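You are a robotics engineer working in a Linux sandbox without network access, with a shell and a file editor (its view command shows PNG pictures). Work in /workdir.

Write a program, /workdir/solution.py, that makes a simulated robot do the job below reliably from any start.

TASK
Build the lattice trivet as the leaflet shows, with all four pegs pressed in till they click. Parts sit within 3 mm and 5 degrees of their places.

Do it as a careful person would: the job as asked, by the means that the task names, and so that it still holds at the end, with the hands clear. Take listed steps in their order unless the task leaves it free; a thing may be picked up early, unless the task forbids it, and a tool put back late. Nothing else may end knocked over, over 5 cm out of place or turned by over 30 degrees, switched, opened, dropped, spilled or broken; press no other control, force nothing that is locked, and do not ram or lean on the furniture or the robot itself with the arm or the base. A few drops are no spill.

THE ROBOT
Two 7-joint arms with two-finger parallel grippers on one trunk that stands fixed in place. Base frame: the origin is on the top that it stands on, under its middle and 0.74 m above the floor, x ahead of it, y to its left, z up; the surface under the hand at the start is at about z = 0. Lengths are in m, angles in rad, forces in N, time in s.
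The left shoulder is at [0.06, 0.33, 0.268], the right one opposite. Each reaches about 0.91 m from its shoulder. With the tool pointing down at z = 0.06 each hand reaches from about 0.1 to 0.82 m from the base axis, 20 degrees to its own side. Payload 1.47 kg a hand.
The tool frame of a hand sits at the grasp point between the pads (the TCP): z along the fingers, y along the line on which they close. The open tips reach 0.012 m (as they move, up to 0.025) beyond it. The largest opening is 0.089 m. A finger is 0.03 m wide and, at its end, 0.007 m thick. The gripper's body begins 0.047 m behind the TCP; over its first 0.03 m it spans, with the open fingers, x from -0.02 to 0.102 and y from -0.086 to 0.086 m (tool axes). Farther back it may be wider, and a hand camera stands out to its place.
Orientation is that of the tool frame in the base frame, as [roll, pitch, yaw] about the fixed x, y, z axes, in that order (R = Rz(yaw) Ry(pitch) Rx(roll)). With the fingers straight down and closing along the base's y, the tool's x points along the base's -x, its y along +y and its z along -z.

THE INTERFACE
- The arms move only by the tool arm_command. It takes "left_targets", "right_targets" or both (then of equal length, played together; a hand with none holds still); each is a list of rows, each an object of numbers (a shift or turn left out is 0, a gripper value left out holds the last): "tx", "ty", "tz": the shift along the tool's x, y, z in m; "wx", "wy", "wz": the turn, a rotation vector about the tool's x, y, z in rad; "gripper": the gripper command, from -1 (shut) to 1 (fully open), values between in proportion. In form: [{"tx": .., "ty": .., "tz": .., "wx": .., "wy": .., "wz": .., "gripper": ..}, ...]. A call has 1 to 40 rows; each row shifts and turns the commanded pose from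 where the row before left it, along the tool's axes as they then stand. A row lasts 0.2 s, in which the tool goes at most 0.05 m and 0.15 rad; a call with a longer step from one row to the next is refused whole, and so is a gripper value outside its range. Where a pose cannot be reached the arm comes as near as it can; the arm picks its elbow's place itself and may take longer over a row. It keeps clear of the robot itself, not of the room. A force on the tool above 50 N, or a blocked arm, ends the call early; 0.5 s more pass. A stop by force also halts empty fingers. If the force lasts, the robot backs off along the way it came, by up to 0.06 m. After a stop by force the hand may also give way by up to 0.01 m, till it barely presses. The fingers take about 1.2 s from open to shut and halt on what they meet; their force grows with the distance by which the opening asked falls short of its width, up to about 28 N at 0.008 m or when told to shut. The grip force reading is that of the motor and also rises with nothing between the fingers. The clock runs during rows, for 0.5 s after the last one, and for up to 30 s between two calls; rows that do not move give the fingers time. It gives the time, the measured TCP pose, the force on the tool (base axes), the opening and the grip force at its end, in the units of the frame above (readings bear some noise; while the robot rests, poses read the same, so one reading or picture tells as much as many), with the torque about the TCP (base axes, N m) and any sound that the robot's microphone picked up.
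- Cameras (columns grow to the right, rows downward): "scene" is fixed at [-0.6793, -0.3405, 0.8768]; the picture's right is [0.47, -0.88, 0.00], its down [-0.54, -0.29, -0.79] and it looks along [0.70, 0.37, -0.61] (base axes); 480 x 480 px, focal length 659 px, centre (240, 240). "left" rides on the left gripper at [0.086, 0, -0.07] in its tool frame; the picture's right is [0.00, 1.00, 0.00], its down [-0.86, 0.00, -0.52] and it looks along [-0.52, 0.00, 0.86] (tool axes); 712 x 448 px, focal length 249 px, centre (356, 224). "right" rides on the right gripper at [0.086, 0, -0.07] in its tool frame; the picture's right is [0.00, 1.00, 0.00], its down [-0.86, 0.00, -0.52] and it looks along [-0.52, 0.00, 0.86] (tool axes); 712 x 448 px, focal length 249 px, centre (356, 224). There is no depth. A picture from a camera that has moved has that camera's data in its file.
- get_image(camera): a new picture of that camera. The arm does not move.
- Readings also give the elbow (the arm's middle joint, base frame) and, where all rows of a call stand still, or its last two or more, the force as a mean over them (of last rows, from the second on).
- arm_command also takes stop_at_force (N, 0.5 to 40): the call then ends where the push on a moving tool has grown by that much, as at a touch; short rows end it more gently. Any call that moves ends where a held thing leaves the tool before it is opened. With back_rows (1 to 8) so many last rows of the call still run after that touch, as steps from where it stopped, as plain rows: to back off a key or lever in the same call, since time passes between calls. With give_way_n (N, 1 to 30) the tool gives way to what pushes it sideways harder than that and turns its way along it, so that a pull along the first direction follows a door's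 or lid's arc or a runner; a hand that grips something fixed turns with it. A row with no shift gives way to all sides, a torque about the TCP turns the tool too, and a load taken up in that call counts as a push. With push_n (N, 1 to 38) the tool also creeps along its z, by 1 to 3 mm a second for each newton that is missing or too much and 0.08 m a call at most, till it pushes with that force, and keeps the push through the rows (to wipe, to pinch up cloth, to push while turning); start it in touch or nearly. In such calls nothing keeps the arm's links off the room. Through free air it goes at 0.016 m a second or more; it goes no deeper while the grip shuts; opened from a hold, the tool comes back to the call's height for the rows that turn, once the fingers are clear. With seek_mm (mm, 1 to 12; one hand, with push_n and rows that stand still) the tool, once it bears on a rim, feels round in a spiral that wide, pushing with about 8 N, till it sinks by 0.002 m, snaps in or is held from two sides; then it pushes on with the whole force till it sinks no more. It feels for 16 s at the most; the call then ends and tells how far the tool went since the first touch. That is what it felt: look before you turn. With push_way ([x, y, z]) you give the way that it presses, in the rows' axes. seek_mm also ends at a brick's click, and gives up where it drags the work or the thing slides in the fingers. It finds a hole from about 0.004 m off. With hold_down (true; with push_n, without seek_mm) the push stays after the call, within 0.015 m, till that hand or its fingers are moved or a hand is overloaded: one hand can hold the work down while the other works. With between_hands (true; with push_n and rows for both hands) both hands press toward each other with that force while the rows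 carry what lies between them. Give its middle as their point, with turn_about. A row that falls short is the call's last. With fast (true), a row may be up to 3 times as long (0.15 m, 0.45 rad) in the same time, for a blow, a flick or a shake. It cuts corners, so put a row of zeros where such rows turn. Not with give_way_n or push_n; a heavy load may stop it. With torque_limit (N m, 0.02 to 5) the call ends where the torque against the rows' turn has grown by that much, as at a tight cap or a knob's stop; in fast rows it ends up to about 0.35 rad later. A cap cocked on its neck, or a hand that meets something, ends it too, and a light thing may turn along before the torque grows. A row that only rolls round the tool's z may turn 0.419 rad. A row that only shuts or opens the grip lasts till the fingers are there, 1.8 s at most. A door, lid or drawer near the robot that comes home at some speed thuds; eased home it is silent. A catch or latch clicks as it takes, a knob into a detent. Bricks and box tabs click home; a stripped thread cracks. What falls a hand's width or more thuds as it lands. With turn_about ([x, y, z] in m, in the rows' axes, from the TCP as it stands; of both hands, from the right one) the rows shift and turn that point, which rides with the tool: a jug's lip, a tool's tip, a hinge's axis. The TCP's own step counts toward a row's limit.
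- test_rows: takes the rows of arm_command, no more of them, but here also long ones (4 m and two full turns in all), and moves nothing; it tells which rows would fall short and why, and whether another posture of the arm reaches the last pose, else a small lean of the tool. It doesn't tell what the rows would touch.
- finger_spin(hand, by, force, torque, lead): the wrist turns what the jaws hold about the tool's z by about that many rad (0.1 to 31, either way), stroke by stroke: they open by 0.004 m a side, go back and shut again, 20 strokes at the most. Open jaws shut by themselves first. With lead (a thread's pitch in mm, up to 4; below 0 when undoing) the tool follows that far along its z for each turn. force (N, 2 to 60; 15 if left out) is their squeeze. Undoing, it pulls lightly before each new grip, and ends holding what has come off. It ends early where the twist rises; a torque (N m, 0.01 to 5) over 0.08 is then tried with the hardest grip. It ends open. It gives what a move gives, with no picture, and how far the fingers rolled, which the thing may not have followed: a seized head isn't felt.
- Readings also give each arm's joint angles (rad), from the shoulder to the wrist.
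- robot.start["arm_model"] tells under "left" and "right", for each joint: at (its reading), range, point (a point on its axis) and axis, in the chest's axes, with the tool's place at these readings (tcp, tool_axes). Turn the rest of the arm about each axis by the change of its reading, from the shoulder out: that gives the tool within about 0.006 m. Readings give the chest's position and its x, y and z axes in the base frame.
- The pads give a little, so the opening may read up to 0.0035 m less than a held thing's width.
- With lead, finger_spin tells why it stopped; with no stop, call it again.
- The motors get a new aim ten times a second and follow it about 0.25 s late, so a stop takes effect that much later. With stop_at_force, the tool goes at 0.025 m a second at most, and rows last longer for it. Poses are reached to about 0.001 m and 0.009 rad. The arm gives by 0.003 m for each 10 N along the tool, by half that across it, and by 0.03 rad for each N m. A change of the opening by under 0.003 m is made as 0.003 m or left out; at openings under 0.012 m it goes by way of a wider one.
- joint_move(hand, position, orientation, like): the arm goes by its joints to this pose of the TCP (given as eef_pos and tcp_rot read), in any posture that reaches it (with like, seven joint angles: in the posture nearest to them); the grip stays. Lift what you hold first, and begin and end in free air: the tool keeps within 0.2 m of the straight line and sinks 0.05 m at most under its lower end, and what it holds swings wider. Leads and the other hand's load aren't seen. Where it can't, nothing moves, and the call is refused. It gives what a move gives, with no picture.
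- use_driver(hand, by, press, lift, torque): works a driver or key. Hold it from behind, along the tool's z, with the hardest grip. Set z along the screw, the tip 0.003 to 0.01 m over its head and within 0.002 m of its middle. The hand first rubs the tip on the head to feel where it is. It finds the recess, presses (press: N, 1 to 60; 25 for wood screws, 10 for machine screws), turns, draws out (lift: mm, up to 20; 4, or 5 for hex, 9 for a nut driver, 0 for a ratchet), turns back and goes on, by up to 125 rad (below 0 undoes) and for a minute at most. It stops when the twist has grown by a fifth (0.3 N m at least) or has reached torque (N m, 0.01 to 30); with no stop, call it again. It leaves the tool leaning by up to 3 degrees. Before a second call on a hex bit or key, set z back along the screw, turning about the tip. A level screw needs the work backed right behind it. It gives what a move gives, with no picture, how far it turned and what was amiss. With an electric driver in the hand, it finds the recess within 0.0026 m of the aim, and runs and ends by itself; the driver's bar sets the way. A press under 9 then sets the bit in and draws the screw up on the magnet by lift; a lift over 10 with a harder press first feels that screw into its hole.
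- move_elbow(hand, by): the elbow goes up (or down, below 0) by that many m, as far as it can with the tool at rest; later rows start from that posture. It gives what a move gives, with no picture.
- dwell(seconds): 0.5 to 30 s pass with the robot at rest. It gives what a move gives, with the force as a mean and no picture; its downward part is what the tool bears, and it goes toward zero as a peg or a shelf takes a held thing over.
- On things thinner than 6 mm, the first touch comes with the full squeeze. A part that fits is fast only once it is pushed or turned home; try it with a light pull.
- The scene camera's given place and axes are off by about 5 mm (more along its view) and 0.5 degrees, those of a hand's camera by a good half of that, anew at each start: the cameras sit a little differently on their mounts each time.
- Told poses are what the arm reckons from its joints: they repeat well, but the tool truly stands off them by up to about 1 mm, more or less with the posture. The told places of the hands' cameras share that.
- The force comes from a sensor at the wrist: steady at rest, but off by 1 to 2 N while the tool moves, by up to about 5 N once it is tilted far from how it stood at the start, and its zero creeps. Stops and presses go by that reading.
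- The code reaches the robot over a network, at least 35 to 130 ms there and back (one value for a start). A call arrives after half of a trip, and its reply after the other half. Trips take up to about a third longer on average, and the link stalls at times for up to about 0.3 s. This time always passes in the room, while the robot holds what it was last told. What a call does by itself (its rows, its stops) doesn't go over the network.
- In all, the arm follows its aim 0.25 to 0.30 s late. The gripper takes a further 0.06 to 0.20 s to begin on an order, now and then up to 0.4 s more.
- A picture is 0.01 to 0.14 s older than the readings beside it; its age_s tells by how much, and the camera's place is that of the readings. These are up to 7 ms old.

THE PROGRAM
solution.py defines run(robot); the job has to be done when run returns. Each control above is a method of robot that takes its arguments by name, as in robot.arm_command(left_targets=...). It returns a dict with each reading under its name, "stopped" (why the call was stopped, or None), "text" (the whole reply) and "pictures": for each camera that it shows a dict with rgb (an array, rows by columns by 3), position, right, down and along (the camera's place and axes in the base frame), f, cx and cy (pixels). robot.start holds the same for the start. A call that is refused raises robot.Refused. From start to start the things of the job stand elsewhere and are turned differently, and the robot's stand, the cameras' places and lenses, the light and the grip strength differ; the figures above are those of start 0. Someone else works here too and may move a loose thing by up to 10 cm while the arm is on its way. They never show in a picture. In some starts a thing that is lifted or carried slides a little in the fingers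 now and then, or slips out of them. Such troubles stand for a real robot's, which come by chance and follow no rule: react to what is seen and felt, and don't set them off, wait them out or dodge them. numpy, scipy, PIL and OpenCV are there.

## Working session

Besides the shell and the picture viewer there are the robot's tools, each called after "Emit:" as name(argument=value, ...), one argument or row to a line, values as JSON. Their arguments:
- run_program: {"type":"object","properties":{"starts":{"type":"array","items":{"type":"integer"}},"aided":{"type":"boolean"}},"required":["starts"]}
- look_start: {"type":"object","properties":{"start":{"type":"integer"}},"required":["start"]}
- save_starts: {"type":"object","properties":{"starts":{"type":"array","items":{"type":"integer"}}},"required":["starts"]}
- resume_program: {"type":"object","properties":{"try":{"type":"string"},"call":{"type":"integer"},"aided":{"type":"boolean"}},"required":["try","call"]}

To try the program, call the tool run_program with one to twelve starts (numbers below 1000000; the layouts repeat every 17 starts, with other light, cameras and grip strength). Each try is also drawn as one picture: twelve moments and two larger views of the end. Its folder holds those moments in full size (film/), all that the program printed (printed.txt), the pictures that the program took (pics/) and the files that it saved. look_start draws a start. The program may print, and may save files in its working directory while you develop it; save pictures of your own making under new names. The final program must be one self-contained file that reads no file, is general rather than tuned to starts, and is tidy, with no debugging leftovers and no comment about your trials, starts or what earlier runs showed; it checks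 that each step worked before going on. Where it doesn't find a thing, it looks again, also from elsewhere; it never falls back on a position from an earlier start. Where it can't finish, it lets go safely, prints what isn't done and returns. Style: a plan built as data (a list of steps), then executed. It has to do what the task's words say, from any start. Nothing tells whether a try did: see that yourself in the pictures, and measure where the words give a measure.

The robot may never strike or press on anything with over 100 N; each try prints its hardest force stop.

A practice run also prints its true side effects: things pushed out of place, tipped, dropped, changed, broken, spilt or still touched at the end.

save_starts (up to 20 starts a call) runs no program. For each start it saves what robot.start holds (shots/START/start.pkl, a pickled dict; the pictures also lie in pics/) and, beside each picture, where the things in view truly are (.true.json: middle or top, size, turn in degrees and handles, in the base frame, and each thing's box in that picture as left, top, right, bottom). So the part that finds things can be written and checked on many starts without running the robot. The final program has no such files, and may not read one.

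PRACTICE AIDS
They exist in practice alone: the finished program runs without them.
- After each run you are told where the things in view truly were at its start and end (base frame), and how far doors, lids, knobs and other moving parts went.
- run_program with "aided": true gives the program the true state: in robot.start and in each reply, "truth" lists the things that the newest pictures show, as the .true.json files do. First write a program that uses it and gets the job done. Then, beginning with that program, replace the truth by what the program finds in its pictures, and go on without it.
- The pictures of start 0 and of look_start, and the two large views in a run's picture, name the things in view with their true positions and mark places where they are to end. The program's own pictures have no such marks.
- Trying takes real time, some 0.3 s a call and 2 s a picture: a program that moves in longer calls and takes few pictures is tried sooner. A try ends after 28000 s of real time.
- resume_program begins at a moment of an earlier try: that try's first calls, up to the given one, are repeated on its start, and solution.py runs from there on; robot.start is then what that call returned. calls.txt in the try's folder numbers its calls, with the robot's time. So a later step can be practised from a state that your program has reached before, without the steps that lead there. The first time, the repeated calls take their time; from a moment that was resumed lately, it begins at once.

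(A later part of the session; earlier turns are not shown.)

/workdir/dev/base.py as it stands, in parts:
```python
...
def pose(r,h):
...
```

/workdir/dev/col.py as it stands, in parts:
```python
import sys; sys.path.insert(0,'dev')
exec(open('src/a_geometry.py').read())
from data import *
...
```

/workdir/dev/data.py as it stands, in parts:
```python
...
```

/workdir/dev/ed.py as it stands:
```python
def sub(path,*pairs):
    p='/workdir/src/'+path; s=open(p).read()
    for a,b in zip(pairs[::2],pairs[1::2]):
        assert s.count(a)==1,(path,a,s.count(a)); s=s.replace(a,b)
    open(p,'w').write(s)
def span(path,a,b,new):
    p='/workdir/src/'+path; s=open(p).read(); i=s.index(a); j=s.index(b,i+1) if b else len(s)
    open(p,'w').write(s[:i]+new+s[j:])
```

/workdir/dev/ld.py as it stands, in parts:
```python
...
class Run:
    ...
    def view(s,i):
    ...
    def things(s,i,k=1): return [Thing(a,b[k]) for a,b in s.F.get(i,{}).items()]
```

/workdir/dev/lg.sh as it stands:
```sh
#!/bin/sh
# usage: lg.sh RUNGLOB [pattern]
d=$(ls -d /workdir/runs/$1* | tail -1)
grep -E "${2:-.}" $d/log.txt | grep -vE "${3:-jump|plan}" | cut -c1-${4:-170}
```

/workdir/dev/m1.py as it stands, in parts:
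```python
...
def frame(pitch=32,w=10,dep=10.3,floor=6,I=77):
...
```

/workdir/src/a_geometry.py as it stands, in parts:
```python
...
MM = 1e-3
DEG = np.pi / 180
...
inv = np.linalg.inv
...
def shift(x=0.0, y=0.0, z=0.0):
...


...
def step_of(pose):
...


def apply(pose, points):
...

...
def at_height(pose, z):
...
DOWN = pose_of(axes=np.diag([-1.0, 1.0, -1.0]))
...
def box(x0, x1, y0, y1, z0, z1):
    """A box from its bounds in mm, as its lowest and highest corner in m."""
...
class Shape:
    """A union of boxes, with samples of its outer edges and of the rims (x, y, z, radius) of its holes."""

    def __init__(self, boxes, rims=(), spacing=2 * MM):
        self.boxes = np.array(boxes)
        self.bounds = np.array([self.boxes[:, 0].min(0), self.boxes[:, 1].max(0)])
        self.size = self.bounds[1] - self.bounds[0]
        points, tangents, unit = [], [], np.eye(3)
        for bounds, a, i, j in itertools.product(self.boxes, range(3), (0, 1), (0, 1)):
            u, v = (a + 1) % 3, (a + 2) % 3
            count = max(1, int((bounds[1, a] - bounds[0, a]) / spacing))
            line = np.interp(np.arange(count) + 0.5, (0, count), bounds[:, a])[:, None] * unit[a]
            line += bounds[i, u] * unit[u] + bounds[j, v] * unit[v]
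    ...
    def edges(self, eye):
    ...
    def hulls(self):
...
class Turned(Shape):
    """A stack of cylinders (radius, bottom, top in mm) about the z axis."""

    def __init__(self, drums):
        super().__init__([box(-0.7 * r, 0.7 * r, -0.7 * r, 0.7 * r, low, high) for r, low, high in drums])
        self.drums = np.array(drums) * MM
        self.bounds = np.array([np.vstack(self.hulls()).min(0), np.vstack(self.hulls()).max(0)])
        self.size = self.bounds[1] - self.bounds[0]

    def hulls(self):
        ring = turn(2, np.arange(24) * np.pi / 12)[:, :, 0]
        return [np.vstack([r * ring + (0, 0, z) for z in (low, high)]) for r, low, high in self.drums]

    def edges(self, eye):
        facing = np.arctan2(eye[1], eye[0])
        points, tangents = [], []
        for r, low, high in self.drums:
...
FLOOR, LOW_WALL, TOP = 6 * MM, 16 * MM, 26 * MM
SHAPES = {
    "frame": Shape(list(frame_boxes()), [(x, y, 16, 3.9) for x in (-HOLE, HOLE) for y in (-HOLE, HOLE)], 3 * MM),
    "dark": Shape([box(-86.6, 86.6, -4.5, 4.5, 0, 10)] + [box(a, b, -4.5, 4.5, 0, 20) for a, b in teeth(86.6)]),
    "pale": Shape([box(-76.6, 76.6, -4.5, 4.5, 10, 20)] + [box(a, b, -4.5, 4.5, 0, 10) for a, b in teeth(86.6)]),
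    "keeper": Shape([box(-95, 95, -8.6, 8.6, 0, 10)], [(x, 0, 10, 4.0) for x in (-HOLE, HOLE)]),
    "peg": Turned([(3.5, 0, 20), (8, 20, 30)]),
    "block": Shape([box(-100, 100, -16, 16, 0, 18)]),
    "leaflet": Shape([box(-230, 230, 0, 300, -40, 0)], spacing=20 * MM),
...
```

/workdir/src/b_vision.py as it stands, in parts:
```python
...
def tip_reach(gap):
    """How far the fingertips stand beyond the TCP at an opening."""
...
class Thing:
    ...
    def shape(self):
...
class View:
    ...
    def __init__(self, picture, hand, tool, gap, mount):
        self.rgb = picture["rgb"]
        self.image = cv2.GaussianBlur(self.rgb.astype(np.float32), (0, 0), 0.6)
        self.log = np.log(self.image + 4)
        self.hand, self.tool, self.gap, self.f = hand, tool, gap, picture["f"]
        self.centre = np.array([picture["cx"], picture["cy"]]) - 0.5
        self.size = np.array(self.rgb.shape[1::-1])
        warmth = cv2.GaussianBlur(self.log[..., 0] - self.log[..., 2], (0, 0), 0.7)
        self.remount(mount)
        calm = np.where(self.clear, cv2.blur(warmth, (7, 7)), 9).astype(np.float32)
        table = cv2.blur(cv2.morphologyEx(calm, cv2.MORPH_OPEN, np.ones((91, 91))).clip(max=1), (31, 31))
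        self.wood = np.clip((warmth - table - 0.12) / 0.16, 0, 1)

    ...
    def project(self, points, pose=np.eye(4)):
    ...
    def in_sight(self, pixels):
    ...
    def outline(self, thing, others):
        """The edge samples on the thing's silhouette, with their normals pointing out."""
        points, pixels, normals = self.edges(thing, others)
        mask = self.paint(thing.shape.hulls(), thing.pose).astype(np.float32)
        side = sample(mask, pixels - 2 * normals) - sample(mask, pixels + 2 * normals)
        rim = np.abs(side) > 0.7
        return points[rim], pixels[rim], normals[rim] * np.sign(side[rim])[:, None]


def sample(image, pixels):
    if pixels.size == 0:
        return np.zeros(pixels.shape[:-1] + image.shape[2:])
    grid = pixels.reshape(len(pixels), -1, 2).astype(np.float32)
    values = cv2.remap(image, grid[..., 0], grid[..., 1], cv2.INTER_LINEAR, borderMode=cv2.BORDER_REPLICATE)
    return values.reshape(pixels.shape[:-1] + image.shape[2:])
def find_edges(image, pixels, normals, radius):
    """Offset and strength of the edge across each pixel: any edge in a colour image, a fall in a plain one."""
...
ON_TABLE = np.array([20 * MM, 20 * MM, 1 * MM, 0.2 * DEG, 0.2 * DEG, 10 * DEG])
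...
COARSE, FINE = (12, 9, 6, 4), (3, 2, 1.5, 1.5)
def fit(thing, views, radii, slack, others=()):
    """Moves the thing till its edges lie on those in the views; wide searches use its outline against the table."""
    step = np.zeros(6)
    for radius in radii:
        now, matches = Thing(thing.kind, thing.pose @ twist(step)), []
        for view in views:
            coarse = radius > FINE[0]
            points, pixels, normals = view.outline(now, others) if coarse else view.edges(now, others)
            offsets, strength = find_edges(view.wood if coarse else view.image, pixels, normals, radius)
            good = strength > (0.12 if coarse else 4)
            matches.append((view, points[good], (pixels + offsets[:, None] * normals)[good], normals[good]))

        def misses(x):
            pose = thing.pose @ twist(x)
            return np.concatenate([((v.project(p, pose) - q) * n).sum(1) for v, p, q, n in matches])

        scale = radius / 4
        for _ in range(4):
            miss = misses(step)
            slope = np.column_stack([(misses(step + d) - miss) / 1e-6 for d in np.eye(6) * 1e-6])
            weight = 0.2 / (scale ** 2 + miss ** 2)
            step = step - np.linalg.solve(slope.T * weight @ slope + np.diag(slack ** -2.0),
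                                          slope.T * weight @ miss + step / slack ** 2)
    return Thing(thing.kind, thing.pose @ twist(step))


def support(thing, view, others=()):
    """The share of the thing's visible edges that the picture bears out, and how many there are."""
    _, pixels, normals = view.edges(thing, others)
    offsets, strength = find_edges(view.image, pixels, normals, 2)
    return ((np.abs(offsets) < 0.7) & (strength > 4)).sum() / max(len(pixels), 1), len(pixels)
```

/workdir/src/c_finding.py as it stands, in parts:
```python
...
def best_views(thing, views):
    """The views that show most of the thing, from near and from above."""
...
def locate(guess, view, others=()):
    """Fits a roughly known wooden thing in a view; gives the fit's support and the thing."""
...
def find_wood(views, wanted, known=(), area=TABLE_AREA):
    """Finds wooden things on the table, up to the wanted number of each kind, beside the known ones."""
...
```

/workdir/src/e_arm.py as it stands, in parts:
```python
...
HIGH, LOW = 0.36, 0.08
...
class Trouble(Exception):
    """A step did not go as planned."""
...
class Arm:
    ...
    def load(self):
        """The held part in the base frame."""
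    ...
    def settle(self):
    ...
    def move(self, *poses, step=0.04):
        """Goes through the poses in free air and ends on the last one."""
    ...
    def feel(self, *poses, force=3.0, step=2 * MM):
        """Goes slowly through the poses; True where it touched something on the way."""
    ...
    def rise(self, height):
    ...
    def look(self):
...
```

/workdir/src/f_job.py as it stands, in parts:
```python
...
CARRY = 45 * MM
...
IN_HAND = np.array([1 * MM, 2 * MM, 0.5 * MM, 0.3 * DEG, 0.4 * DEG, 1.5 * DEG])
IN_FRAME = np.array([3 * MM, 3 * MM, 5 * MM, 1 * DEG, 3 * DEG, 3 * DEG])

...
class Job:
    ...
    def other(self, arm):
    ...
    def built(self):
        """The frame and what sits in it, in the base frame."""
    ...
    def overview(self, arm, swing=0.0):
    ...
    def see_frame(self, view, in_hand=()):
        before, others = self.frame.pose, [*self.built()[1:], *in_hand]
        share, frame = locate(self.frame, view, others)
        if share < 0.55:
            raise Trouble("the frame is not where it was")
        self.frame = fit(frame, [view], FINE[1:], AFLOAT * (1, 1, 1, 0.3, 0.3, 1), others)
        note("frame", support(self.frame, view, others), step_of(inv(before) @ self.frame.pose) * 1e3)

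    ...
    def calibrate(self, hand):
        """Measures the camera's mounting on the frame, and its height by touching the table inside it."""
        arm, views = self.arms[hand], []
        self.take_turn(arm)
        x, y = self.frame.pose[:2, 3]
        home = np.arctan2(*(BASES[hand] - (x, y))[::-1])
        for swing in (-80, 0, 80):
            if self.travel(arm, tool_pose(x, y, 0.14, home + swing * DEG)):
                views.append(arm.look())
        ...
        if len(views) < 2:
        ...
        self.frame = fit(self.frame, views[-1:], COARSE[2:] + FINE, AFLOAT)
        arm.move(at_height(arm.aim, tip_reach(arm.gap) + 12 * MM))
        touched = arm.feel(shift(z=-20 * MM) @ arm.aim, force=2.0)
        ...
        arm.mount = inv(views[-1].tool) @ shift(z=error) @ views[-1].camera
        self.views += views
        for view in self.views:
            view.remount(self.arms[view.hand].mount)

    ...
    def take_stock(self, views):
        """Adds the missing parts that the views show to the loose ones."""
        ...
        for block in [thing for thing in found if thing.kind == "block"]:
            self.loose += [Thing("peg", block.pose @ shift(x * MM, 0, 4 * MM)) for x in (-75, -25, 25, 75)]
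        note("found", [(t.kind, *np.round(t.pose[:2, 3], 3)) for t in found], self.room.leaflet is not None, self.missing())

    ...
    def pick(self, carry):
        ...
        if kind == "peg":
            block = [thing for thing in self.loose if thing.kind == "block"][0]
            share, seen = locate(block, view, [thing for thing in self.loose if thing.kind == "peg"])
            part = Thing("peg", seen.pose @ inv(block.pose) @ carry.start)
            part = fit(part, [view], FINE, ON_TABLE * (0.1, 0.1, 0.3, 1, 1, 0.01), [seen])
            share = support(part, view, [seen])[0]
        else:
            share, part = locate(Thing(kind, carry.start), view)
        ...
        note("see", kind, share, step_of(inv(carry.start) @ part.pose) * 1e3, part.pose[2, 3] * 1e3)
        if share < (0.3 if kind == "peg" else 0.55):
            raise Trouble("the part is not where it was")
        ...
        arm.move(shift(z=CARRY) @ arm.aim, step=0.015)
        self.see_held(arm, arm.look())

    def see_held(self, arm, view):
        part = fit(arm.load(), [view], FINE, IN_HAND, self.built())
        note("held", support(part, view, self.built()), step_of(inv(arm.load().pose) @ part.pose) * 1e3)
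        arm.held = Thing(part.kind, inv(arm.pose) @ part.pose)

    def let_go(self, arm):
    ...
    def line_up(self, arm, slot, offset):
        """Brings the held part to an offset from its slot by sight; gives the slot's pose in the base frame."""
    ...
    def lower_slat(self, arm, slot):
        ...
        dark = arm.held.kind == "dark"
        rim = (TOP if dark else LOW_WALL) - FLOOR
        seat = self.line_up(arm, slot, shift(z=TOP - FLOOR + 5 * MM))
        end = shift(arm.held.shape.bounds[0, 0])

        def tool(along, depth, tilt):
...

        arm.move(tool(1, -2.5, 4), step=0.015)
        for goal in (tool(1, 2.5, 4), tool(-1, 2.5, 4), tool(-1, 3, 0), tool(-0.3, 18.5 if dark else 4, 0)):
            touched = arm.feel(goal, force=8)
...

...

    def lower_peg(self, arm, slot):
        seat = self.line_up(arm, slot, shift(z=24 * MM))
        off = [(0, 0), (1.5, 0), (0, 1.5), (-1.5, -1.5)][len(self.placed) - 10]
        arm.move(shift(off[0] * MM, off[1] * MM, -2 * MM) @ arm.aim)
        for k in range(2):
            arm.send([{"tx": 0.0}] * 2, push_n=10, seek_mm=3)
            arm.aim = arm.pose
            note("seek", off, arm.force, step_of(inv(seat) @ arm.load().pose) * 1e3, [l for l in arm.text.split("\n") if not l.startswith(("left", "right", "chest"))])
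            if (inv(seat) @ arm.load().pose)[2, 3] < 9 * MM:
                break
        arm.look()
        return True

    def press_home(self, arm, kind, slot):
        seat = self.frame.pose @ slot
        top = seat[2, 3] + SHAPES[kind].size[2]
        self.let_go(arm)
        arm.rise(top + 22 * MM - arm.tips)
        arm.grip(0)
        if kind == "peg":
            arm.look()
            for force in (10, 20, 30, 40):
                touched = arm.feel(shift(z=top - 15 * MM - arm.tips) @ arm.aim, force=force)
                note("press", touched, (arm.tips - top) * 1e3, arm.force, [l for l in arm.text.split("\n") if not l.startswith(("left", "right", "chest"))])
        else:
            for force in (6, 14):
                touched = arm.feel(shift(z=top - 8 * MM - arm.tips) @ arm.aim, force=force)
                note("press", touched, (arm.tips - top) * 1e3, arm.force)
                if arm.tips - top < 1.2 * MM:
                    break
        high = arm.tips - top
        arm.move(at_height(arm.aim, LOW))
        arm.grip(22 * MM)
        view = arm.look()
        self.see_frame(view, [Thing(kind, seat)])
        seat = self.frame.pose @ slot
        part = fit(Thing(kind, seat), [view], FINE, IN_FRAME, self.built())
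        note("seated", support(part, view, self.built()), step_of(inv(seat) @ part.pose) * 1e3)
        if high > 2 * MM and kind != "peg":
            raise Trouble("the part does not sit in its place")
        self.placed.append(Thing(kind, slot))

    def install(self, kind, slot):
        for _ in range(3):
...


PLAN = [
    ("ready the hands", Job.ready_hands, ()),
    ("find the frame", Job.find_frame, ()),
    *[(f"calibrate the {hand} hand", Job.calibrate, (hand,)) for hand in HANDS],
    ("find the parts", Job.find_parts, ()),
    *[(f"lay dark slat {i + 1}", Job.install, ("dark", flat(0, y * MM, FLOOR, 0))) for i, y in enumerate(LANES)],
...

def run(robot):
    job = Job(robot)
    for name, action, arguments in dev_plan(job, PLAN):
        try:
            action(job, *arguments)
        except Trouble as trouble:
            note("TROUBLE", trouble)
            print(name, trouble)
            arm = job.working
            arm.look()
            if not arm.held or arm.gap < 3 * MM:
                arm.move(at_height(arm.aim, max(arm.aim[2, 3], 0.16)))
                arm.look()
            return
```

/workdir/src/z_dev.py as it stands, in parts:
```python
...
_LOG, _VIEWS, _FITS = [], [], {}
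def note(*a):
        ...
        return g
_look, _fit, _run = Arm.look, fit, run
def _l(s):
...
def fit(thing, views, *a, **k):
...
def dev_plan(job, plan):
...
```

```bash
cd /workdir/dev && cat > g2.py <<'E'
from ld import *
R=Run('018_start5')
H={82:(433.8,23.01),89:(351.4,-33.69),96:(475.08,51.49),103:(392.89,-5.28)}
views={}; poses={}
for i,(x,y) in H.items():
    views[i]=R.view(i); views[i+1]=R.view(i+1); poses[i]=shift(x*MM,y*MM,4*MM); poses[i+1]=shift(x*MM,y*MM,49*MM)
blk={i:Thing('block',shift(x*MM,y*MM,0)) for i,(x,y) in H.items()}
P=np.array([7.5,20,28.5,3.1,2.5]); X={i:np.zeros(3) for i in views}
for it in range(5):
    M=[]
    SHAPES['peg']=Turned([(P[3],P[4],P[1]),(P[0],P[1],P[2])])
    for i,v in views.items():
        t=Thing('peg',poses[i]@shift(*X[i]*MM))
        pts,px,n=v.outline(t,[blk[i]] if i in H else [])
        off,s=find_edges(-v.image.mean(2),px,n,4 if it<2 else 2)
        ok=s>6
        M.append((i,pts[ok]/MM,(px+off[:,None]*n)[ok],n[ok]))
    P0=P.copy()
    def res(x):
        p=x[:5]; out=[]
        for k,(i,pts,q,n) in enumerate(M):
            head=np.hypot(pts[:,0],pts[:,1])>5
            new=pts.copy(); new[:,:2]*=np.where(head,p[0]/P0[0],p[3]/P0[3])[:,None]
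            new[:,2]=np.interp(pts[:,2],P0[[4,1,2]],p[[4,1,2]])
            d=x[5+3*k:8+3*k]
            out.append(((views[i].project(new*MM,poses[i]@shift(*d*MM))-q)*n).sum(1)); out+= [d*(0.5 if i in H else 0.2)]*(40 if i in H else 5)
        return np.concatenate(out)
    r=least_squares(res,np.r_[P,np.concatenate([X[i] for i in views])],loss='soft_l1',f_scale=0.3)
    P=r.x[:5]; X={i:r.x[5+3*k:8+3*k] for k,i in enumerate(views)}
print(P,np.median(np.abs(r.fun)),len(r.fun))
for i in views: print('  ',i,X[i])
E
python g2.py
```

```text
[ 7.62 19.99 28.52  3.14  1.98] 0.06245282513975141 944
   82 [ 0.13 -0.01  0.01]
   83 [-0.02 -0.22  0.19]
   89 [-0.14 -0.04  0.07]
   90 [-0.25 -0.22 -0.96]
   96 [ 0.17 -0.13 -0.07]
   97 [-0.13 -0.19  0.09]
   103 [-0.12  0.01 -0.01]
   104 [-0.07 -0.24  0.2 ]
```

```bash
cd /workdir/dev && cp -r ../src ../old/src2 && cat > e1.py <<'E'
from ed import *
sub('a_geometry.py',
'''    """A stack of cylinders (radius, bottom, top in mm) about the z axis."""

    def __init__(self, drums):
        super().__init__([box(-0.7 * r, 0.7 * r, -0.7 * r, 0.7 * r, low, high) for r, low, high in drums])
        self.drums = np.array(drums) * MM
        self.bounds = np.array([np.vstack(self.hulls()).min(0), np.vstack(self.hulls()).max(0)])
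        self.size = self.bounds[1] - self.bounds[0]
''','''    """A black thing whose outline is a stack of cylinders (radius, bottom, top in mm) about the z axis."""
    black = True

    def __init__(self, drums, height):
        super().__init__([box(-0.7 * r, 0.7 * r, -0.7 * r, 0.7 * r, low, high) for r, low, high in drums])
        self.drums = np.array(drums) * MM
        widest = max(drums)[0]
        self.bounds = box(-widest, widest, -widest, widest, 0, height)
        self.size = self.bounds[1] - self.bounds[0]
''',
'''radius) of its holes."""

''','''radius) of its holes."""
    black = False

''',
'''    "peg": Turned([(3.5, 0, 20), (8, 20, 30)]),
''','''    "peg": Turned([(3.15, 2, 20), (7.6, 20, 28.5)], 30),
    "hole": Turned([(4, 0, 0)], 0),
''',
'(x, y, 16, 3.9)','(x, y, 16, 4)','(x, 0, 10, 4.0)','(x, 0, 10, 4)')
sub('b_vision.py',
'''        self.log = np.log(self.image + 4)
''','''        self.log, self.shade = np.log(self.image + 4), -self.image.mean(2)
''',
'''        return points[rim], pixels[rim], normals[rim] * np.sign(side[rim])[:, None]
''','''        return points[rim], pixels[rim], normals[rim] * np.sign(side[rim])[:, None]

    def marks(self, thing, others, wide=False):
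        """The edge samples by which to find a thing, the layer that shows them, and the least step that counts."""
        if thing.shape.black:
            return *self.outline(thing, others), self.shade, 5
        return (*self.outline(thing, others), self.wood, 0.12) if wide else (*self.edges(thing, others), self.image, 4)
''',
'''            coarse = radius > FINE[0]
            points, pixels, normals = view.outline(now, others) if coarse else view.edges(now, others)
            offsets, strength = find_edges(view.wood if coarse else view.image, pixels, normals, radius)
            good = strength > (0.12 if coarse else 4)
''','''            points, pixels, normals, layer, least = view.marks(now, others, radius > FINE[0])
            offsets, strength = find_edges(layer, pixels, normals, radius)
            good = strength > least
''',
'''    _, pixels, normals = view.edges(thing, others)
    offsets, strength = find_edges(view.image, pixels, normals, 2)
    return ((np.abs(offsets) < 0.7) & (strength > 4)).sum() / max(len(pixels), 1), len(pixels)
''','''    _, pixels, normals, layer, least = view.marks(thing, others)
    offsets, strength = find_edges(layer, pixels, normals, 2)
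    return ((np.abs(offsets) < 0.7) & (strength > least)).sum() / max(len(pixels), 1), len(pixels)


def scan(thing, view, poses, others=()):
    """The thing at that one of many nearby poses where its edges match the picture best."""
    points, _, normals, layer, least = view.marks(thing, others)
    scores = []
    for batch in np.array_split(poses, 1 + len(poses) // 2000):
        pixels = view.project((points @ batch[:, :3, :3].transpose(0, 2, 1) + batch[:, None, :3, 3]).reshape(-1, 3))
        seen = view.in_sight(pixels).reshape(len(batch), -1)
        pixels = pixels.reshape(len(batch), -1, 2)
        fall = sample(layer, pixels - normals) - sample(layer, pixels + normals)
        scores.append((np.tanh((np.linalg.norm(fall, axis=2) if fall.ndim == 3 else fall) / (5 * least)) * seen).sum(1))
    return Thing(thing.kind, poses[np.concatenate(scores).argmax()])


def nearby(pose, reach, spacing=MM):
    """Level shifts of a pose."""
    ticks = np.arange(-reach, reach + spacing / 2, spacing)
    return np.array([shift(x, y) for x in ticks for y in ticks]) @ pose
''')
span('f_job.py','        arm.move(at_height(arm.aim, tip_reach(arm.gap) + 12 * MM))','        self.views += views\n','''        arm.move(at_height(arm.aim, tip_reach(arm.gap) + CARRY))
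        self.see_frame(arm.look())
        for _ in range(3):
            arm.settle()
            arm.feel(at_height(arm.aim, tip_reach(arm.gap) - 8 * MM))
            arm.settle()
            error = arm.tips - self.frame.pose[2, 3]
            note("touch", hand, error, arm.force, step_of(arm.mount) * 1e3)
            if abs(error) < 4 * MM:
                break
        arm.move(at_height(arm.aim, 0.14))
        if abs(error) > 4 * MM:
            raise Trouble("the table is not felt where it is seen")
        arm.mount = inv(views[-1].tool) @ shift(z=error) @ views[-1].camera
''')
sub('f_job.py',
'''            block = [thing for thing in self.loose if thing.kind == "block"][0]
            share, seen = locate(block, view, [thing for thing in self.loose if thing.kind == "peg"])
            part = Thing("peg", seen.pose @ inv(block.pose) @ carry.start)
            part = fit(part, [view], FINE, ON_TABLE * (0.1, 0.1, 0.3, 1, 1, 0.01), [seen])
            share = support(part, view, [seen])[0]
''','''            block = [Thing("block", at_height(carry.start, 0))]
            part = fit(scan(Thing(kind, carry.start), view, nearby(carry.start, 15 * MM), block), [view], FINE, UPRIGHT, block)
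            share = support(part, view, block)[0]
''',
'''share < (0.3 if kind == "peg" else 0.55)''','share < 0.55',
'''IN_FRAME =''','''UPRIGHT = np.array([3 * MM, 3 * MM, 0.05 * MM, 0.05 * DEG, 0.05 * DEG, 0.05 * DEG])
IN_FRAME =''',
'''        part = fit(arm.load(), [view], FINE, IN_HAND, self.built())
        note("held", support(part, view, self.built()), step_of(inv(arm.load().pose) @ part.pose) * 1e3)
''','''        if arm.gap < arm.held.shape.size[1] - 4 * MM:
            raise Trouble("the part has slipped out")
        part = fit(arm.load(), [view], FINE, IN_HAND, self.built())
        note("held", support(part, view, self.built()), step_of(inv(arm.load().pose) @ part.pose) * 1e3, arm.gap * 1e3, spy(part, view))
''',
'''        self.see_held(arm, arm.look())
        return not touched and arm.force[2] < 2.5
''','''        return arm.force[2] < 2.5 and not touched if dark else (inv(seat) @ arm.load().pose)[2, 3] < rim
''','tool(-1, 2.5, 4), tool(-1, 3, 0)','tool(back, 2.5, 4), tool(back, 3, 0)',
'''        rim = (TOP if dark else LOW_WALL) - FLOOR
''','''        rim, back = (TOP - FLOOR, -1) if dark else (LOW_WALL - FLOOR, -0.5)
''')
span('f_job.py','    def lower_peg(','    def install(','''    def lower_peg(self, arm, slot):
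        """Goes through the keeper's hole, and on into the frame's, till the catch stops it."""
        seat = self.line_up(arm, slot, shift(z=TOP - FLOOR + 15 * MM))
        view, others = arm.look(), [arm.load()]
        hole = Thing("hole", seat @ shift(z=TOP - FLOOR))
        hole = fit(scan(hole, view, nearby(hole.pose, 4 * MM), others), [view], FINE, UPRIGHT, others)
        note("hole", support(hole, view, others), step_of(inv(seat) @ hole.pose) * 1e3)
        if support(hole, view, others)[0] < 0.6:
            raise Trouble("the keeper's hole is not in line")
        grip = inv(arm.held.pose)
        arm.move(hole.pose @ shift(z=3 * MM) @ grip, step=0.015)
        arm.settle()
        for goal in (hole.pose @ shift(z=-6 * MM), seat @ shift(z=13 * MM), seat @ shift(z=3 * MM)):
            touched = arm.feel(goal @ grip, force=5)
            note("entered", touched, arm.force, step_of(inv(seat) @ arm.load().pose) * 1e3)
            if touched:
                break
        return (inv(seat) @ arm.load().pose)[2, 3] < 12 * MM

    def press_home(self, arm, kind, slot):
        """Lets the part go and presses it down with the shut fingertips, whose height then tells how it sits."""
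        seat = self.frame.pose @ slot
        top = seat[2, 3] + SHAPES[kind].size[2]
        self.let_go(arm)
        arm.rise(top + 22 * MM - arm.tips)
        arm.grip(0)
        if kind == "peg":
            arm.move(at_height(seat, top + 15 * MM + tip_reach(0)) @ DOWN)
        for force in (12, 22, 32, 40) if kind == "peg" else (6, 14):
            touched = arm.feel(shift(z=top - 5 * MM - force * 0.4 * MM - arm.tips) @ arm.aim, force=force)
            note("press", force, touched, (arm.tips - top) * 1e3, arm.force)
            if arm.tips - top < 1.2 * MM:
                break
        high = arm.tips - top
        arm.move(at_height(arm.aim, LOW))
        arm.grip(22 * MM)
        view = arm.look()
        self.see_frame(view, [Thing(kind, seat)])
        seat = self.frame.pose @ slot
        part = fit(Thing(kind, seat), [view], FINE, UPRIGHT if kind == "peg" else IN_FRAME, self.built())
        note("seated", support(part, view, self.built()), step_of(inv(seat) @ part.pose) * 1e3)
        if abs(high) > 2 * MM:
            raise Trouble("the part does not sit in its place")
        self.placed.append(Thing(kind, slot))

    def recover(self):
        """Lifts the hand clear and takes in the table anew."""
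        arm = self.working
        arm.look()
        arm.move(at_height(arm.aim, max(arm.aim[2, 3], 0.14)))
        if arm.held and arm.gap < arm.held.shape.size[1] - 4 * MM:
            arm.held = None
        arm.look()
        if arm.held:
            raise RuntimeError("trouble with a part in the hand")
        arm.grip(22 * MM)
        self.views = self.overview(arm) + self.overview(self.other(arm))
        for self.frame in find_wood(self.views, {"frame": 1}):
            pass
        self.loose = []
        self.take_stock(self.views)

''')
sub('f_job.py','''            self.loose += [Thing("peg", block.pose @ shift(x * MM, 0, 4 * MM)) for x in (-75, -25, 25, 75)]
''','''            for x in (-75, -25, 25, 75):
                peg = Thing("peg", block.pose @ shift(x * MM, 0, 4 * MM))
                view = best_views(peg, views)[0]
                peg = fit(scan(peg, view, nearby(peg.pose, 8 * MM), [block]), [view], FINE, UPRIGHT, [block])
                note("peg", support(peg, view, [block]))
                self.loose += [peg] * int(support(peg, view, [block])[0] > 0.6)
''')
span('f_job.py','def run(robot):',None,'''def run(robot):
    job = Job(robot)
    for name, action, arguments in dev_plan(job, PLAN):
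        for _ in range(3):
            try:
                action(job, *arguments)
                break
            except Trouble as trouble:
                note("TROUBLE", trouble)
                print(name, trouble)
                job.recover()
        else:
            return
''')
sub('z_dev.py','_look, _fit, _run =','''_NAMES = dict(dark='dark slat', pale='pale slat', keeper='keeper bar', peg='black peg', frame='trivet frame')
def spy(part, view):
    truth = _VIEWS[view.n]['truth']
    if not truth: return ''
    c = apply(part.pose, part.shape.bounds.mean(0))
    ts = [t for t in truth if t.get('name') == _NAMES[part.kind]]
    if not ts: return 'T?'
    t = min(ts, key=lambda t: np.linalg.norm(np.array(t['centre']) - c))
    return f"T{np.round(part.pose[:3, :3].T @ (np.array(t['centre']) - c) * 1e3, 0)} tilt {t.get('tilt')}"
_look, _fit, _run =''')
E
python e1.py && cd .. && sh build.sh && cd dev && cat > g4.py <<'E'
from ld import *
R=Run('018_start5')
UP=UPRIGHT
for i in (82,89,96,103):
    v=R.view(i); p=at_height([t for t in R.things(i,1) if t.kind=='peg'][0].pose,4*MM)@shift(0.007,-0.009); b=[Thing('block',at_height(p,0))]
    t0=time.time(); t=fit(scan(Thing('peg',p),v,nearby(p,15*MM),b),[v],FINE,UP,b); print(t.pose[:3,3]*1e3,support(t,v,b),time.time()-t0)
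for i in (84,91,98,105):
    v=R.view(i);f=[t for t in R.things(i,1) if t.kind=='frame'][0].pose; p=[t for t in R.things(i,1) if t.kind=='peg'][0]
    c=apply(inv(f),p.pose[:3,3]); c=np.r_[np.sign(c[:2])*86*MM,26*MM]; h=Thing('hole',f@shift(*c))
    t=fit(scan(h,v,nearby(h.pose,4*MM),[p]),[v],FINE,UP,[p]); print((inv(f)@t.pose)[:3,3]*1e3,support(t,v,[p]))
E
python g4.py
```

```text
[433.95  23.05   4.01] (np.float64(1.0), 50) 0.01899266242980957
[351.14 -33.65   4.04] (np.float64(1.0), 50) 0.017852783203125
[475.28  51.31   4.01] (np.float64(0.9795918367346939), 49) 0.01798224449157715
[392.72  -5.21   4.  ] (np.float64(1.0), 50) 0.018687963485717773
[-86.42 -86.73  26.  ] (np.float64(1.0), 64)
[ 86.65 -85.24  26.  ] (np.float64(1.0), 64)
[-86.2   85.97  26.  ] (np.float64(1.0), 64)
[86.16 85.83 26.  ] (np.float64(1.0), 64)
```

Emit:
run_program(
  starts=[0,1,7,12,13,14],
  aided=true,
)

```text
start 0: the program ran to its end; ended at 375 s after 269 calls; force stops 0; side effects: none; picture: runs/020_start0/film.png
truly, at the start (base frame, m): trivet frame middle [0.303, 0.162, 0.013], turned -138.0 degrees; dark slat middle [0.516, 0.17, 0.01], turned -47.0 degrees; pale slat middle [0.271, -0.001, 0.01], turned -49.0 degrees; dark slat middle [0.486, 0.256, 0.01], turned -50.0 degrees; pale slat middle [0.138, 0.049, 0.01], turned -45.0 degrees; dark slat middle [0.518, 0.296, 0.01], turned -47.0 degrees; pale slat middle [0.244, -0.115, 0.01], turned -37.0 degrees; dark slat middle [0.503, 0.383, 0.01], turned -54.0 degrees; pale slat middle [0.18, -0.13, 0.01], turned -33.0 degrees; keeper bar middle [0.54, 0.444, 0.005], turned -44.0 degrees; keeper bar middle [0.081, -0.166, 0.005], turned -68.0 degrees; black peg middle [0.46, 0.095, 0.019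], turned -142.0 degrees; black peg middle [0.421, 0.065, 0.019], turned -142.0 degrees; black peg middle [0.382, 0.034, 0.019], turned -142.0 degrees; black peg middle [0.342, 0.003, 0.019], turned -142.0 degrees; lattice trivet leaflet middle [0.553, -0.078, 0.133], turned -135.0 degrees
truly, at the end (base frame, m): trivet frame middle [0.305, 0.162, 0.013], turned -138.0 degrees; dark slat middle [0.273, 0.198, 0.016], turned -138.0 degrees; pale slat middle [0.271, -0.001, 0.01], turned -49.0 degrees; dark slat middle [0.337, 0.127, 0.016], turned -138.0 degrees; pale slat middle [0.138, 0.049, 0.01], turned -45.0 degrees; dark slat middle [0.315, 0.15, 0.016], turned 42.0 degrees; pale slat middle [0.244, -0.115, 0.01], turned -37.0 degrees; dark slat middle [0.294, 0.174, 0.016], turned 42.0 degrees; pale slat middle [0.18, -0.13, 0.01], turned -33.0 degrees; keeper bar middle [0.54, 0.444, 0.005], turned -44.0 degrees; keeper bar middle [0.081, -0.166, 0.005], turned -68.0 degrees; black peg middle [0.46, 0.095, 0.019], turned -142.0 degrees; black peg middle [0.421, 0.065, 0.019], turned -142.0 degrees; black peg middle [0.382, 0.034, 0.019], turned -142.0 degrees; black peg middle [0.342, 0.003, 0.019], turned -142.0 degrees; peg block middle [0.401, 0.049, 0.009], turned -142.0 degrees
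lay dark slat 1 the right arm stopped in row 1 (right hand): the held thing left the tool; the commanded pose is now the measured one
lay dark slat 4 no hand can carry the part
lay dark slat 4 no hand can carry the part
lay dark slat 4 no hand can carry the part
real 428 views 65

start 1: the program ran to its end; ended at 376 s after 287 calls; force stops 0; side effects: none; picture: runs/020_start1/film.png
truly, at the start (base frame, m): trivet frame middle [0.267, 0.173, 0.013], turned -147.0 degrees; dark slat middle [0.304, 0.328, 0.01], turned -47.0 degrees; pale slat middle [0.181, 0.056, 0.01], turned -42.0 degrees; dark slat middle [0.491, 0.228, 0.01], turned -60.0 degrees; pale slat middle [0.236, -0.053, 0.01], turned -47.0 degrees; dark slat middle [0.476, 0.334, 0.01], turned -45.0 degrees; pale slat middle [0.083, 0.083, 0.01], turned -34.0 degrees; dark slat middle [0.484, 0.395, 0.01], turned -39.0 degrees; pale slat middle [0.168, -0.095, 0.01], turned -49.0 degrees; keeper bar middle [0.528, 0.45, 0.005], turned -44.0 degrees; keeper bar middle [0.098, -0.144, 0.005], turned -68.0 degrees; black peg middle [0.461, 0.123, 0.019], turned -141.0 degrees; black peg middle [0.421, 0.092, 0.019], turned -141.0 degrees; black peg middle [0.382, 0.06, 0.019], turned -141.0 degrees; black peg middle [0.343, 0.029, 0.019], turned -141.0 degrees; lattice trivet leaflet middle [0.551, -0.005, 0.133], turned -132.0 degrees
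truly, at the end (base frame, m): trivet frame middle [0.269, 0.175, 0.013], turned -147.0 degrees; dark slat middle [0.295, 0.135, 0.016], turned -147.0 degrees; pale slat middle [0.181, 0.056, 0.01], turned -42.0 degrees; dark slat middle [0.278, 0.162, 0.016], turned -147.0 degrees; pale slat middle [0.236, -0.053, 0.01], turned -47.0 degrees; dark slat middle [0.26, 0.188, 0.016], turned 33.0 degrees; pale slat middle [0.083, 0.083, 0.01], turned -34.0 degrees; dark slat middle [0.244, 0.216, 0.026], turned 33.0 degrees; pale slat middle [0.168, -0.095, 0.01], turned -49.0 degrees; keeper bar middle [0.528, 0.45, 0.005], turned -44.0 degrees; keeper bar middle [0.098, -0.144, 0.005], turned -68.0 degrees; black peg middle [0.461, 0.123, 0.019], turned -141.0 degrees; black peg middle [0.421, 0.092, 0.019], turned -141.0 degrees; black peg middle [0.382, 0.06, 0.019], turned -141.0 degrees; black peg middle [0.343, 0.029, 0.019], turned -141.0 degrees; peg block middle [0.402, 0.076, 0.009], turned -141.0 degrees
lay dark slat 4 the part does not sit in its place
lay dark slat 4 no hand can carry the part
lay dark slat 4 no hand can carry the part
real 434 views 62

start 7: the program ran to its end; ended at 691 s after 580 calls; force stops 0; side effects: lt peg0 is still touched; picture: runs/020_start7/film.png
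truly, at the start (base frame, m): trivet frame middle [0.32, 0.134, 0.013], turned -141.0 degrees; dark slat middle [0.42, 0.25, 0.01], turned -40.0 degrees; pale slat middle [0.147, 0.072, 0.01], turned -42.0 degrees; dark slat middle [0.455, 0.269, 0.01], turned -46.0 degrees; pale slat middle [0.208, -0.05, 0.01], turned -50.0 degrees; dark slat middle [0.474, 0.311, 0.01], turned -48.0 degrees; pale slat middle [0.15, -0.048, 0.01], turned -45.0 degrees; dark slat middle [0.606, 0.278, 0.01], turned -42.0 degrees; pale slat middle [0.138, -0.109, 0.01], turned -47.0 degrees; keeper bar middle [0.508, 0.462, 0.005], turned -74.0 degrees; keeper bar middle [0.073, -0.156, 0.005], turned -17.0 degrees; black peg middle [0.445, 0.017, 0.019], turned -147.0 degrees; black peg middle [0.403, -0.01, 0.019], turned -147.0 degrees; black peg middle [0.362, -0.038, 0.019], turned -147.0 degrees; black peg middle [0.32, -0.066, 0.019], turned -147.0 degrees; lattice trivet leaflet middle [0.501, -0.144, 0.133], turned -130.0 degrees
truly, at the end (base frame, m): trivet frame middle [0.324, 0.135, 0.013], turned -142.0 degrees; dark slat middle [0.354, 0.098, 0.016], turned -142.0 degrees; pale slat middle [0.362, 0.165, 0.016], turned -52.0 degrees; dark slat middle [0.334, 0.123, 0.016], turned -142.0 degrees; pale slat middle [0.286, 0.106, 0.016], turned -52.0 degrees; dark slat middle [0.314, 0.148, 0.016], turned 38.0 degrees; pale slat middle [0.336, 0.146, 0.016], turned -52.0 degrees; dark slat middle [0.294, 0.174, 0.016], turned 38.0 degrees; pale slat middle [0.311, 0.126, 0.016], turned -52.0 degrees; keeper bar middle [0.377, 0.068, 0.021], turned 38.0 degrees; keeper bar middle [0.262, 0.212, 0.021], turned -134.0 degrees; black peg middle [0.202, 0.152, 0.112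], turned 173.0 degrees; black peg middle [0.445, 0.121, 0.021], turned -51.0 degrees; black peg middle [0.203, 0.15, 0.021], turned -98.0 degrees; black peg middle [0.309, 0.015, 0.021], turned -140.0 degrees; peg block middle [0.382, -0.024, 0.009], turned -147.0 degrees
lay keeper 1 the part is not where it was
press in peg 3 the frame is not where it was
press in peg 3 the frame is not where it was
y", line 1327, in run
    try: _run(_Spy(robot))
         ~~~~^^^^^^^^^^^^^
  File "solution.py", line 1265, in run
    job.recover()
    ~~~~~~~~~~~^^
  File "solution.py", line 1215, in recover
    raise RuntimeError("trouble with a part in the hand")
RuntimeError: trouble with a part in the hand

real 872 views 107

start 12: the program ran to its end; ended at 355 s after 280 calls; force stops 0; side effects: lt dark1 is still touched; picture: runs/020_start12/film.png
truly, at the start (base frame, m): trivet frame middle [0.207, 0.187, 0.013], turned -90.0 degrees; dark slat middle [0.233, 0.355, 0.01], turned -14.0 degrees; pale slat middle [0.201, 0.059, 0.01], turned 3.0 degrees; dark slat middle [0.2, 0.429, 0.01], turned -4.0 degrees; pale slat middle [0.199, 0.02, 0.01], turned -3.0 degrees; dark slat middle [0.175, 0.473, 0.01], turned -4.0 degrees; pale slat middle [0.178, -0.02, 0.01], turned 4.0 degrees; dark slat middle [0.193, 0.503, 0.01], turned 0.0 degrees; pale slat middle [0.168, -0.067, 0.01], turned -2.0 degrees; keeper bar middle [0.126, 0.573, 0.005], turned -24.0 degrees; keeper bar middle [0.108, -0.153, 0.005], turned -25.0 degrees; black peg middle [0.356, 0.193, 0.019], turned -84.0 degrees; black peg middle [0.361, 0.143, 0.019], turned -84.0 degrees; black peg middle [0.366, 0.093, 0.019], turned -84.0 degrees; black peg middle [0.371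, 0.044, 0.019], turned -84.0 degrees; lattice trivet leaflet middle [0.507, 0.225, 0.133], turned -88.0 degrees
truly, at the end (base frame, m): trivet frame middle [0.198, 0.19, 0.013], turned -92.0 degrees; dark slat middle [0.248, 0.2, 0.024], turned 89.0 degrees; pale slat middle [0.201, 0.059, 0.01], turned 3.0 degrees; dark slat middle [0.255, 0.18, 0.131], turned -91.0 degrees; pale slat middle [0.199, 0.02, 0.01], turned -3.0 degrees; dark slat middle [0.175, 0.473, 0.01], turned -4.0 degrees; pale slat middle [0.178, -0.02, 0.01], turned 4.0 degrees; dark slat middle [0.238, 0.188, 0.042], turned -87.0 degrees; pale slat middle [0.168, -0.067, 0.01], turned -2.0 degrees; keeper bar middle [0.126, 0.573, 0.005], turned -24.0 degrees; keeper bar middle [0.108, -0.153, 0.005], turned -25.0 degrees; black peg middle [0.356, 0.193, 0.019], turned -84.0 degrees; black peg middle [0.361, 0.143, 0.019], turned -84.0 degrees; black peg middle [0.366, 0.093, 0.019], turned -84.0 degrees; black peg middle [0.371, 0.044, 0.019], turned -84.0 degrees; peg block middle [0.363, 0.118, 0.009], turned -84.0 degrees
lay dark slat 1 the part does not sit in its place
lay dark slat 1 the left arm stopped in row 1 (left hand): the held thing left the tool; the commanded pose is now the measured one
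lay dark slat 1 the left arm fell short
y", line 1327, in run
    try: _run(_Spy(robot))
         ~~~~^^^^^^^^^^^^^
  File "solution.py", line 1265, in run
    job.recover()
    ~~~~~~~~~~~^^
  File "solution.py", line 1215, in recover
    raise RuntimeError("trouble with a part in the hand")
RuntimeError: trouble with a part in the hand

real 420 views 49

start 13: the program ran to its end; ended at 478 s after 385 calls; force stops 0; side effects: lt keeper0 is still touched; picture: runs/020_start13/film.png
truly, at the start (base frame, m): trivet frame middle [0.267, 0.162, 0.013], turned -124.0 degrees; dark slat middle [0.385, 0.265, 0.01], turned -52.0 degrees; pale slat middle [0.146, 0.08, 0.01], turned -41.0 degrees; dark slat middle [0.364, 0.349, 0.01], turned -45.0 degrees; pale slat middle [0.159, 0.003, 0.01], turned -47.0 degrees; dark slat middle [0.445, 0.354, 0.01], turned -43.0 degrees; pale slat middle [0.107, 0.002, 0.01], turned -46.0 degrees; dark slat middle [0.446, 0.406, 0.01], turned -45.0 degrees; pale slat middle [0.147, -0.1, 0.01], turned -51.0 degrees; keeper bar middle [0.516, 0.456, 0.005], turned -32.0 degrees; keeper bar middle [0.136, -0.158, 0.005], turned -48.0 degrees; black peg middle [0.464, 0.128, 0.019], turned -136.0 degrees; black peg middle [0.428, 0.093, 0.019], turned -136.0 degrees; black peg middle [0.392, 0.058, 0.019], turned -136.0 degrees; black peg middle [0.356, 0.023, 0.019], turned -136.0 degrees; lattice trivet leaflet middle [0.527, -0.054, 0.133], turned -131.0 degrees
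truly, at the end (base frame, m): trivet frame middle [0.268, 0.162, 0.013], turned -124.0 degrees; dark slat middle [0.308, 0.134, 0.016], turned -124.0 degrees; pale slat middle [0.259, 0.148, 0.016], turned -35.0 degrees; dark slat middle [0.282, 0.153, 0.016], turned -124.0 degrees; pale slat middle [0.277, 0.175, 0.016], turned -34.0 degrees; dark slat middle [0.255, 0.171, 0.016], turned -124.0 degrees; pale slat middle [0.296, 0.201, 0.016], turned -35.0 degrees; dark slat middle [0.229, 0.189, 0.016], turned 56.0 degrees; pale slat middle [0.241, 0.122, 0.016], turned -34.0 degrees; keeper bar middle [0.23, -0.02, 0.116], turned -60.0 degrees; keeper bar middle [0.339, 0.113, 0.021], turned -124.0 degrees; black peg middle [0.464, 0.128, 0.019], turned -136.0 degrees; black peg middle [0.428, 0.093, 0.019], turned -136.0 degrees; black peg middle [0.392, 0.058, 0.019], turned -136.0 degrees; black peg middle [0.356, 0.023, 0.019], turned -136.0 degrees; peg block middle [0.41, 0.076, 0.009], turned -136.0 degrees
lay keeper 2 there is no way to the frame
y", line 1327, in run
    try: _run(_Spy(robot))
         ~~~~^^^^^^^^^^^^^
  File "solution.py", line 1265, in run
    job.recover()
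    ~~~~~~~~~~~^^
  File "solution.py", line 1215, in recover
    raise RuntimeError("trouble with a part in the hand")
RuntimeError: trouble with a part in the hand

real 504 views 66

start 14: the program ran to its end; ended at 574 s after 471 calls; force stops 0; side effects: lt peg1 is still touched; picture: runs/020_start14/film.png
truly, at the start (base frame, m): trivet frame middle [0.305, 0.154, 0.013], turned -150.0 degrees; dark slat middle [0.412, 0.25, 0.01], turned -41.0 degrees; pale slat middle [0.236, 0.02, 0.01], turned -45.0 degrees; dark slat middle [0.422, 0.305, 0.01], turned -52.0 degrees; pale slat middle [0.183, -0.005, 0.01], turned -47.0 degrees; dark slat middle [0.523, 0.284, 0.01], turned -51.0 degrees; pale slat middle [0.087, 0.029, 0.01], turned -47.0 degrees; dark slat middle [0.611, 0.283, 0.01], turned -34.0 degrees; pale slat middle [0.192, -0.145, 0.01], turned -39.0 degrees; keeper bar middle [0.592, 0.404, 0.005], turned -29.0 degrees; keeper bar middle [0.089, -0.179, 0.005], turned -78.0 degrees; black peg middle [0.535, 0.146, 0.019], turned -131.0 degrees; black peg middle [0.503, 0.108, 0.019], turned -131.0 degrees; black peg middle [0.47, 0.07, 0.019], turned -131.0 degrees; black peg middle [0.438, 0.032, 0.019], turned -131.0 degrees; peg block middle [0.486, 0.089, 0.009], turned -131.0 degrees
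truly, at the end (base frame, m): trivet frame middle [0.336, 0.148, 0.013], turned -149.0 degrees; dark slat middle [0.311, 0.189, 0.016], turned -149.0 degrees; pale slat middle [0.377, 0.173, 0.016], turned 121.0 degrees; dark slat middle [0.328, 0.161, 0.016], turned 31.0 degrees; pale slat middle [0.35, 0.156, 0.016], turned -59.0 degrees; dark slat middle [0.344, 0.134, 0.016], turned 31.0 degrees; pale slat middle [0.295, 0.123, 0.016], turned -59.0 degrees; dark slat middle [0.361, 0.106, 0.016], turned 31.0 degrees; pale slat middle [0.322, 0.139, 0.016], turned -59.0 degrees; keeper bar middle [0.279, 0.258, 0.005], turned 33.0 degrees; keeper bar middle [0.381, 0.075, 0.021], turned -149.0 degrees; black peg middle [0.535, 0.146, 0.019], turned -131.0 degrees; black peg middle [0.364, 0.258, 0.11], turned -116.0 degrees; black peg middle [0.47, 0.07, 0.019], turned -131.0 degrees; black peg middle [0.438, 0.032, 0.019], turned -131.0 degrees; peg block middle [0.486, 0.089, 0.009], turned -131.0 degrees
calibrate the left hand the frame is not where it was
press in peg 1 the frame is not where it was
y", line 1327, in run
    try: _run(_Spy(robot))
         ~~~~^^^^^^^^^^^^^
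  File "solution.py", line 1265, in run
    job.recover()
    ~~~~~~~~~~~^^
  File "solution.py", line 1215, in recover
    raise RuntimeError("trouble with a part in the hand")
RuntimeError: trouble with a part in the hand

real 652 views 86
```

```bash
cd /workdir && sh dev/lg.sh 020_start0 'STEP|TROUBLE|found|peg|!|touch|see|no way|cannot' 'seated' 230 | head -50; echo; sh dev/lg.sh 020_start1/ . 'jump|plan' 170 | sed -n '/lay dark slat 4/,$p' | head -24
```

```text
[0|0] STEP ready the hands
[0|2] STEP find the frame
[3|14] STEP calibrate the left hand
[7|28] touch left -0.0001798 [0.3 0.  0.5] [  83.39   -1.67  -67.85 -418.41 -423.51 1530.13]
[7|29] STEP calibrate the right hand
[11|44] touch right -0.0004033 [0.4 0.  0.3] [  84.22    0.3   -72.63 -420.9  -427.75 1527.46]
[11|45] STEP find the parts
[14|54] peg (0.96, 50)
[14|54] peg (0.98, 46)
[14|54] peg (0.96, 50)
[14|54] peg (0.94, 50)
[14|54] found [('keeper', 0.081, -0.166), ('keeper', 0.541, 0.444), ('dark', 0.517, 0.17), ('block', 0.401, 0.049), ('pale', 0.137, 0.05), ('dark', 0.504, 0.382), ('dark', 0.486, 0.256), ('pale', 0.18, -0.129), ('dark', 0.519, 0.2
[14|54] STEP lay dark slat 1
[15|60] see dark 0.9095 [-0.98 -0.74 -0.96  0.35  0.61  0.08] -1.471
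[18|78] TROUBLE the right arm stopped in row 1 (right hand): the held thing left the tool; the commanded pose is now the measured one
[26|103] peg (0.92, 62)
[26|103] peg (1.0, 63)
[26|103] peg (1.0, 63)
[26|103] peg (0.92, 64)
[26|103] found [('keeper', 0.081, -0.166), ('pale', 0.271, 0.0), ('keeper', 0.541, 0.443), ('dark', 0.503, 0.382), ('block', 0.401, 0.05), ('dark', 0.486, 0.256), ('pale', 0.179, -0.13), ('pale', 0.138, 0.049), ('dark', 0.519, 0.2
[27|108] see dark 0.9633 [ 0.91 -0.34 -0.55 -1.02  0.11 -0.37] -0.5645
[31|135] STEP lay dark slat 2
[32|140] see dark 0.919 [ 1.35 -0.53 -0.51  0.05 -1.18 -1.19] -0.9039
[36|167] STEP lay dark slat 3
[37|172] see dark 0.9352 [ 1.03 -0.34 -0.25  0.48 -0.26  0.24] -0.4442
[41|199] STEP lay dark slat 4
[41|199] TROUBLE no hand can carry the part
[49|224] peg (0.93, 61)
[49|224] peg (1.0, 63)
[49|224] peg (0.97, 63)
[49|224] peg (0.94, 65)
[49|224] found [('keeper', 0.081, -0.165), ('pale', 0.272, -0.0), ('block', 0.401, 0.05), ('keeper', 0.541, 0.444), ('pale', 0.179, -0.13), ('pale', 0.243, -0.115), ('pale', 0.139, 0.049)] True {'dark': 1}
[49|224] TROUBLE no hand can carry the part
[57|246] peg (0.92, 62)
[57|246] peg (0.98, 63)
[57|246] peg (1.0, 63)
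[57|246] peg (0.89, 65)
[57|246] found [('keeper', 0.081, -0.165), ('pale', 0.271, 0.0), ('keeper', 0.54, 0.444), ('pale', 0.18, -0.129), ('block', 0.401, 0.05), ('pale', 0.244, -0.115), ('pale', 0.139, 0.049)] True {'dark': 1}
[57|246] TROUBLE no hand can carry the part
[65|269] peg (0.9, 63)
[65|269] peg (1.0, 63)
[65|269] peg (0.95, 63)
[65|269] peg (0.92, 64)
[65|269] found [('pale', 0.27, 0.001), ('keeper', 0.081, -0.165), ('keeper', 0.541, 0.444), ('block', 0.401, 0.05), ('pale', 0.18, -0.129), ('pale', 0.139, 0.05), ('pale', 0.244, -0.114)] True {'dark': 1}
grep: /workdir/runs/020_start1/views.pkl/log.txt: Not a directory
```

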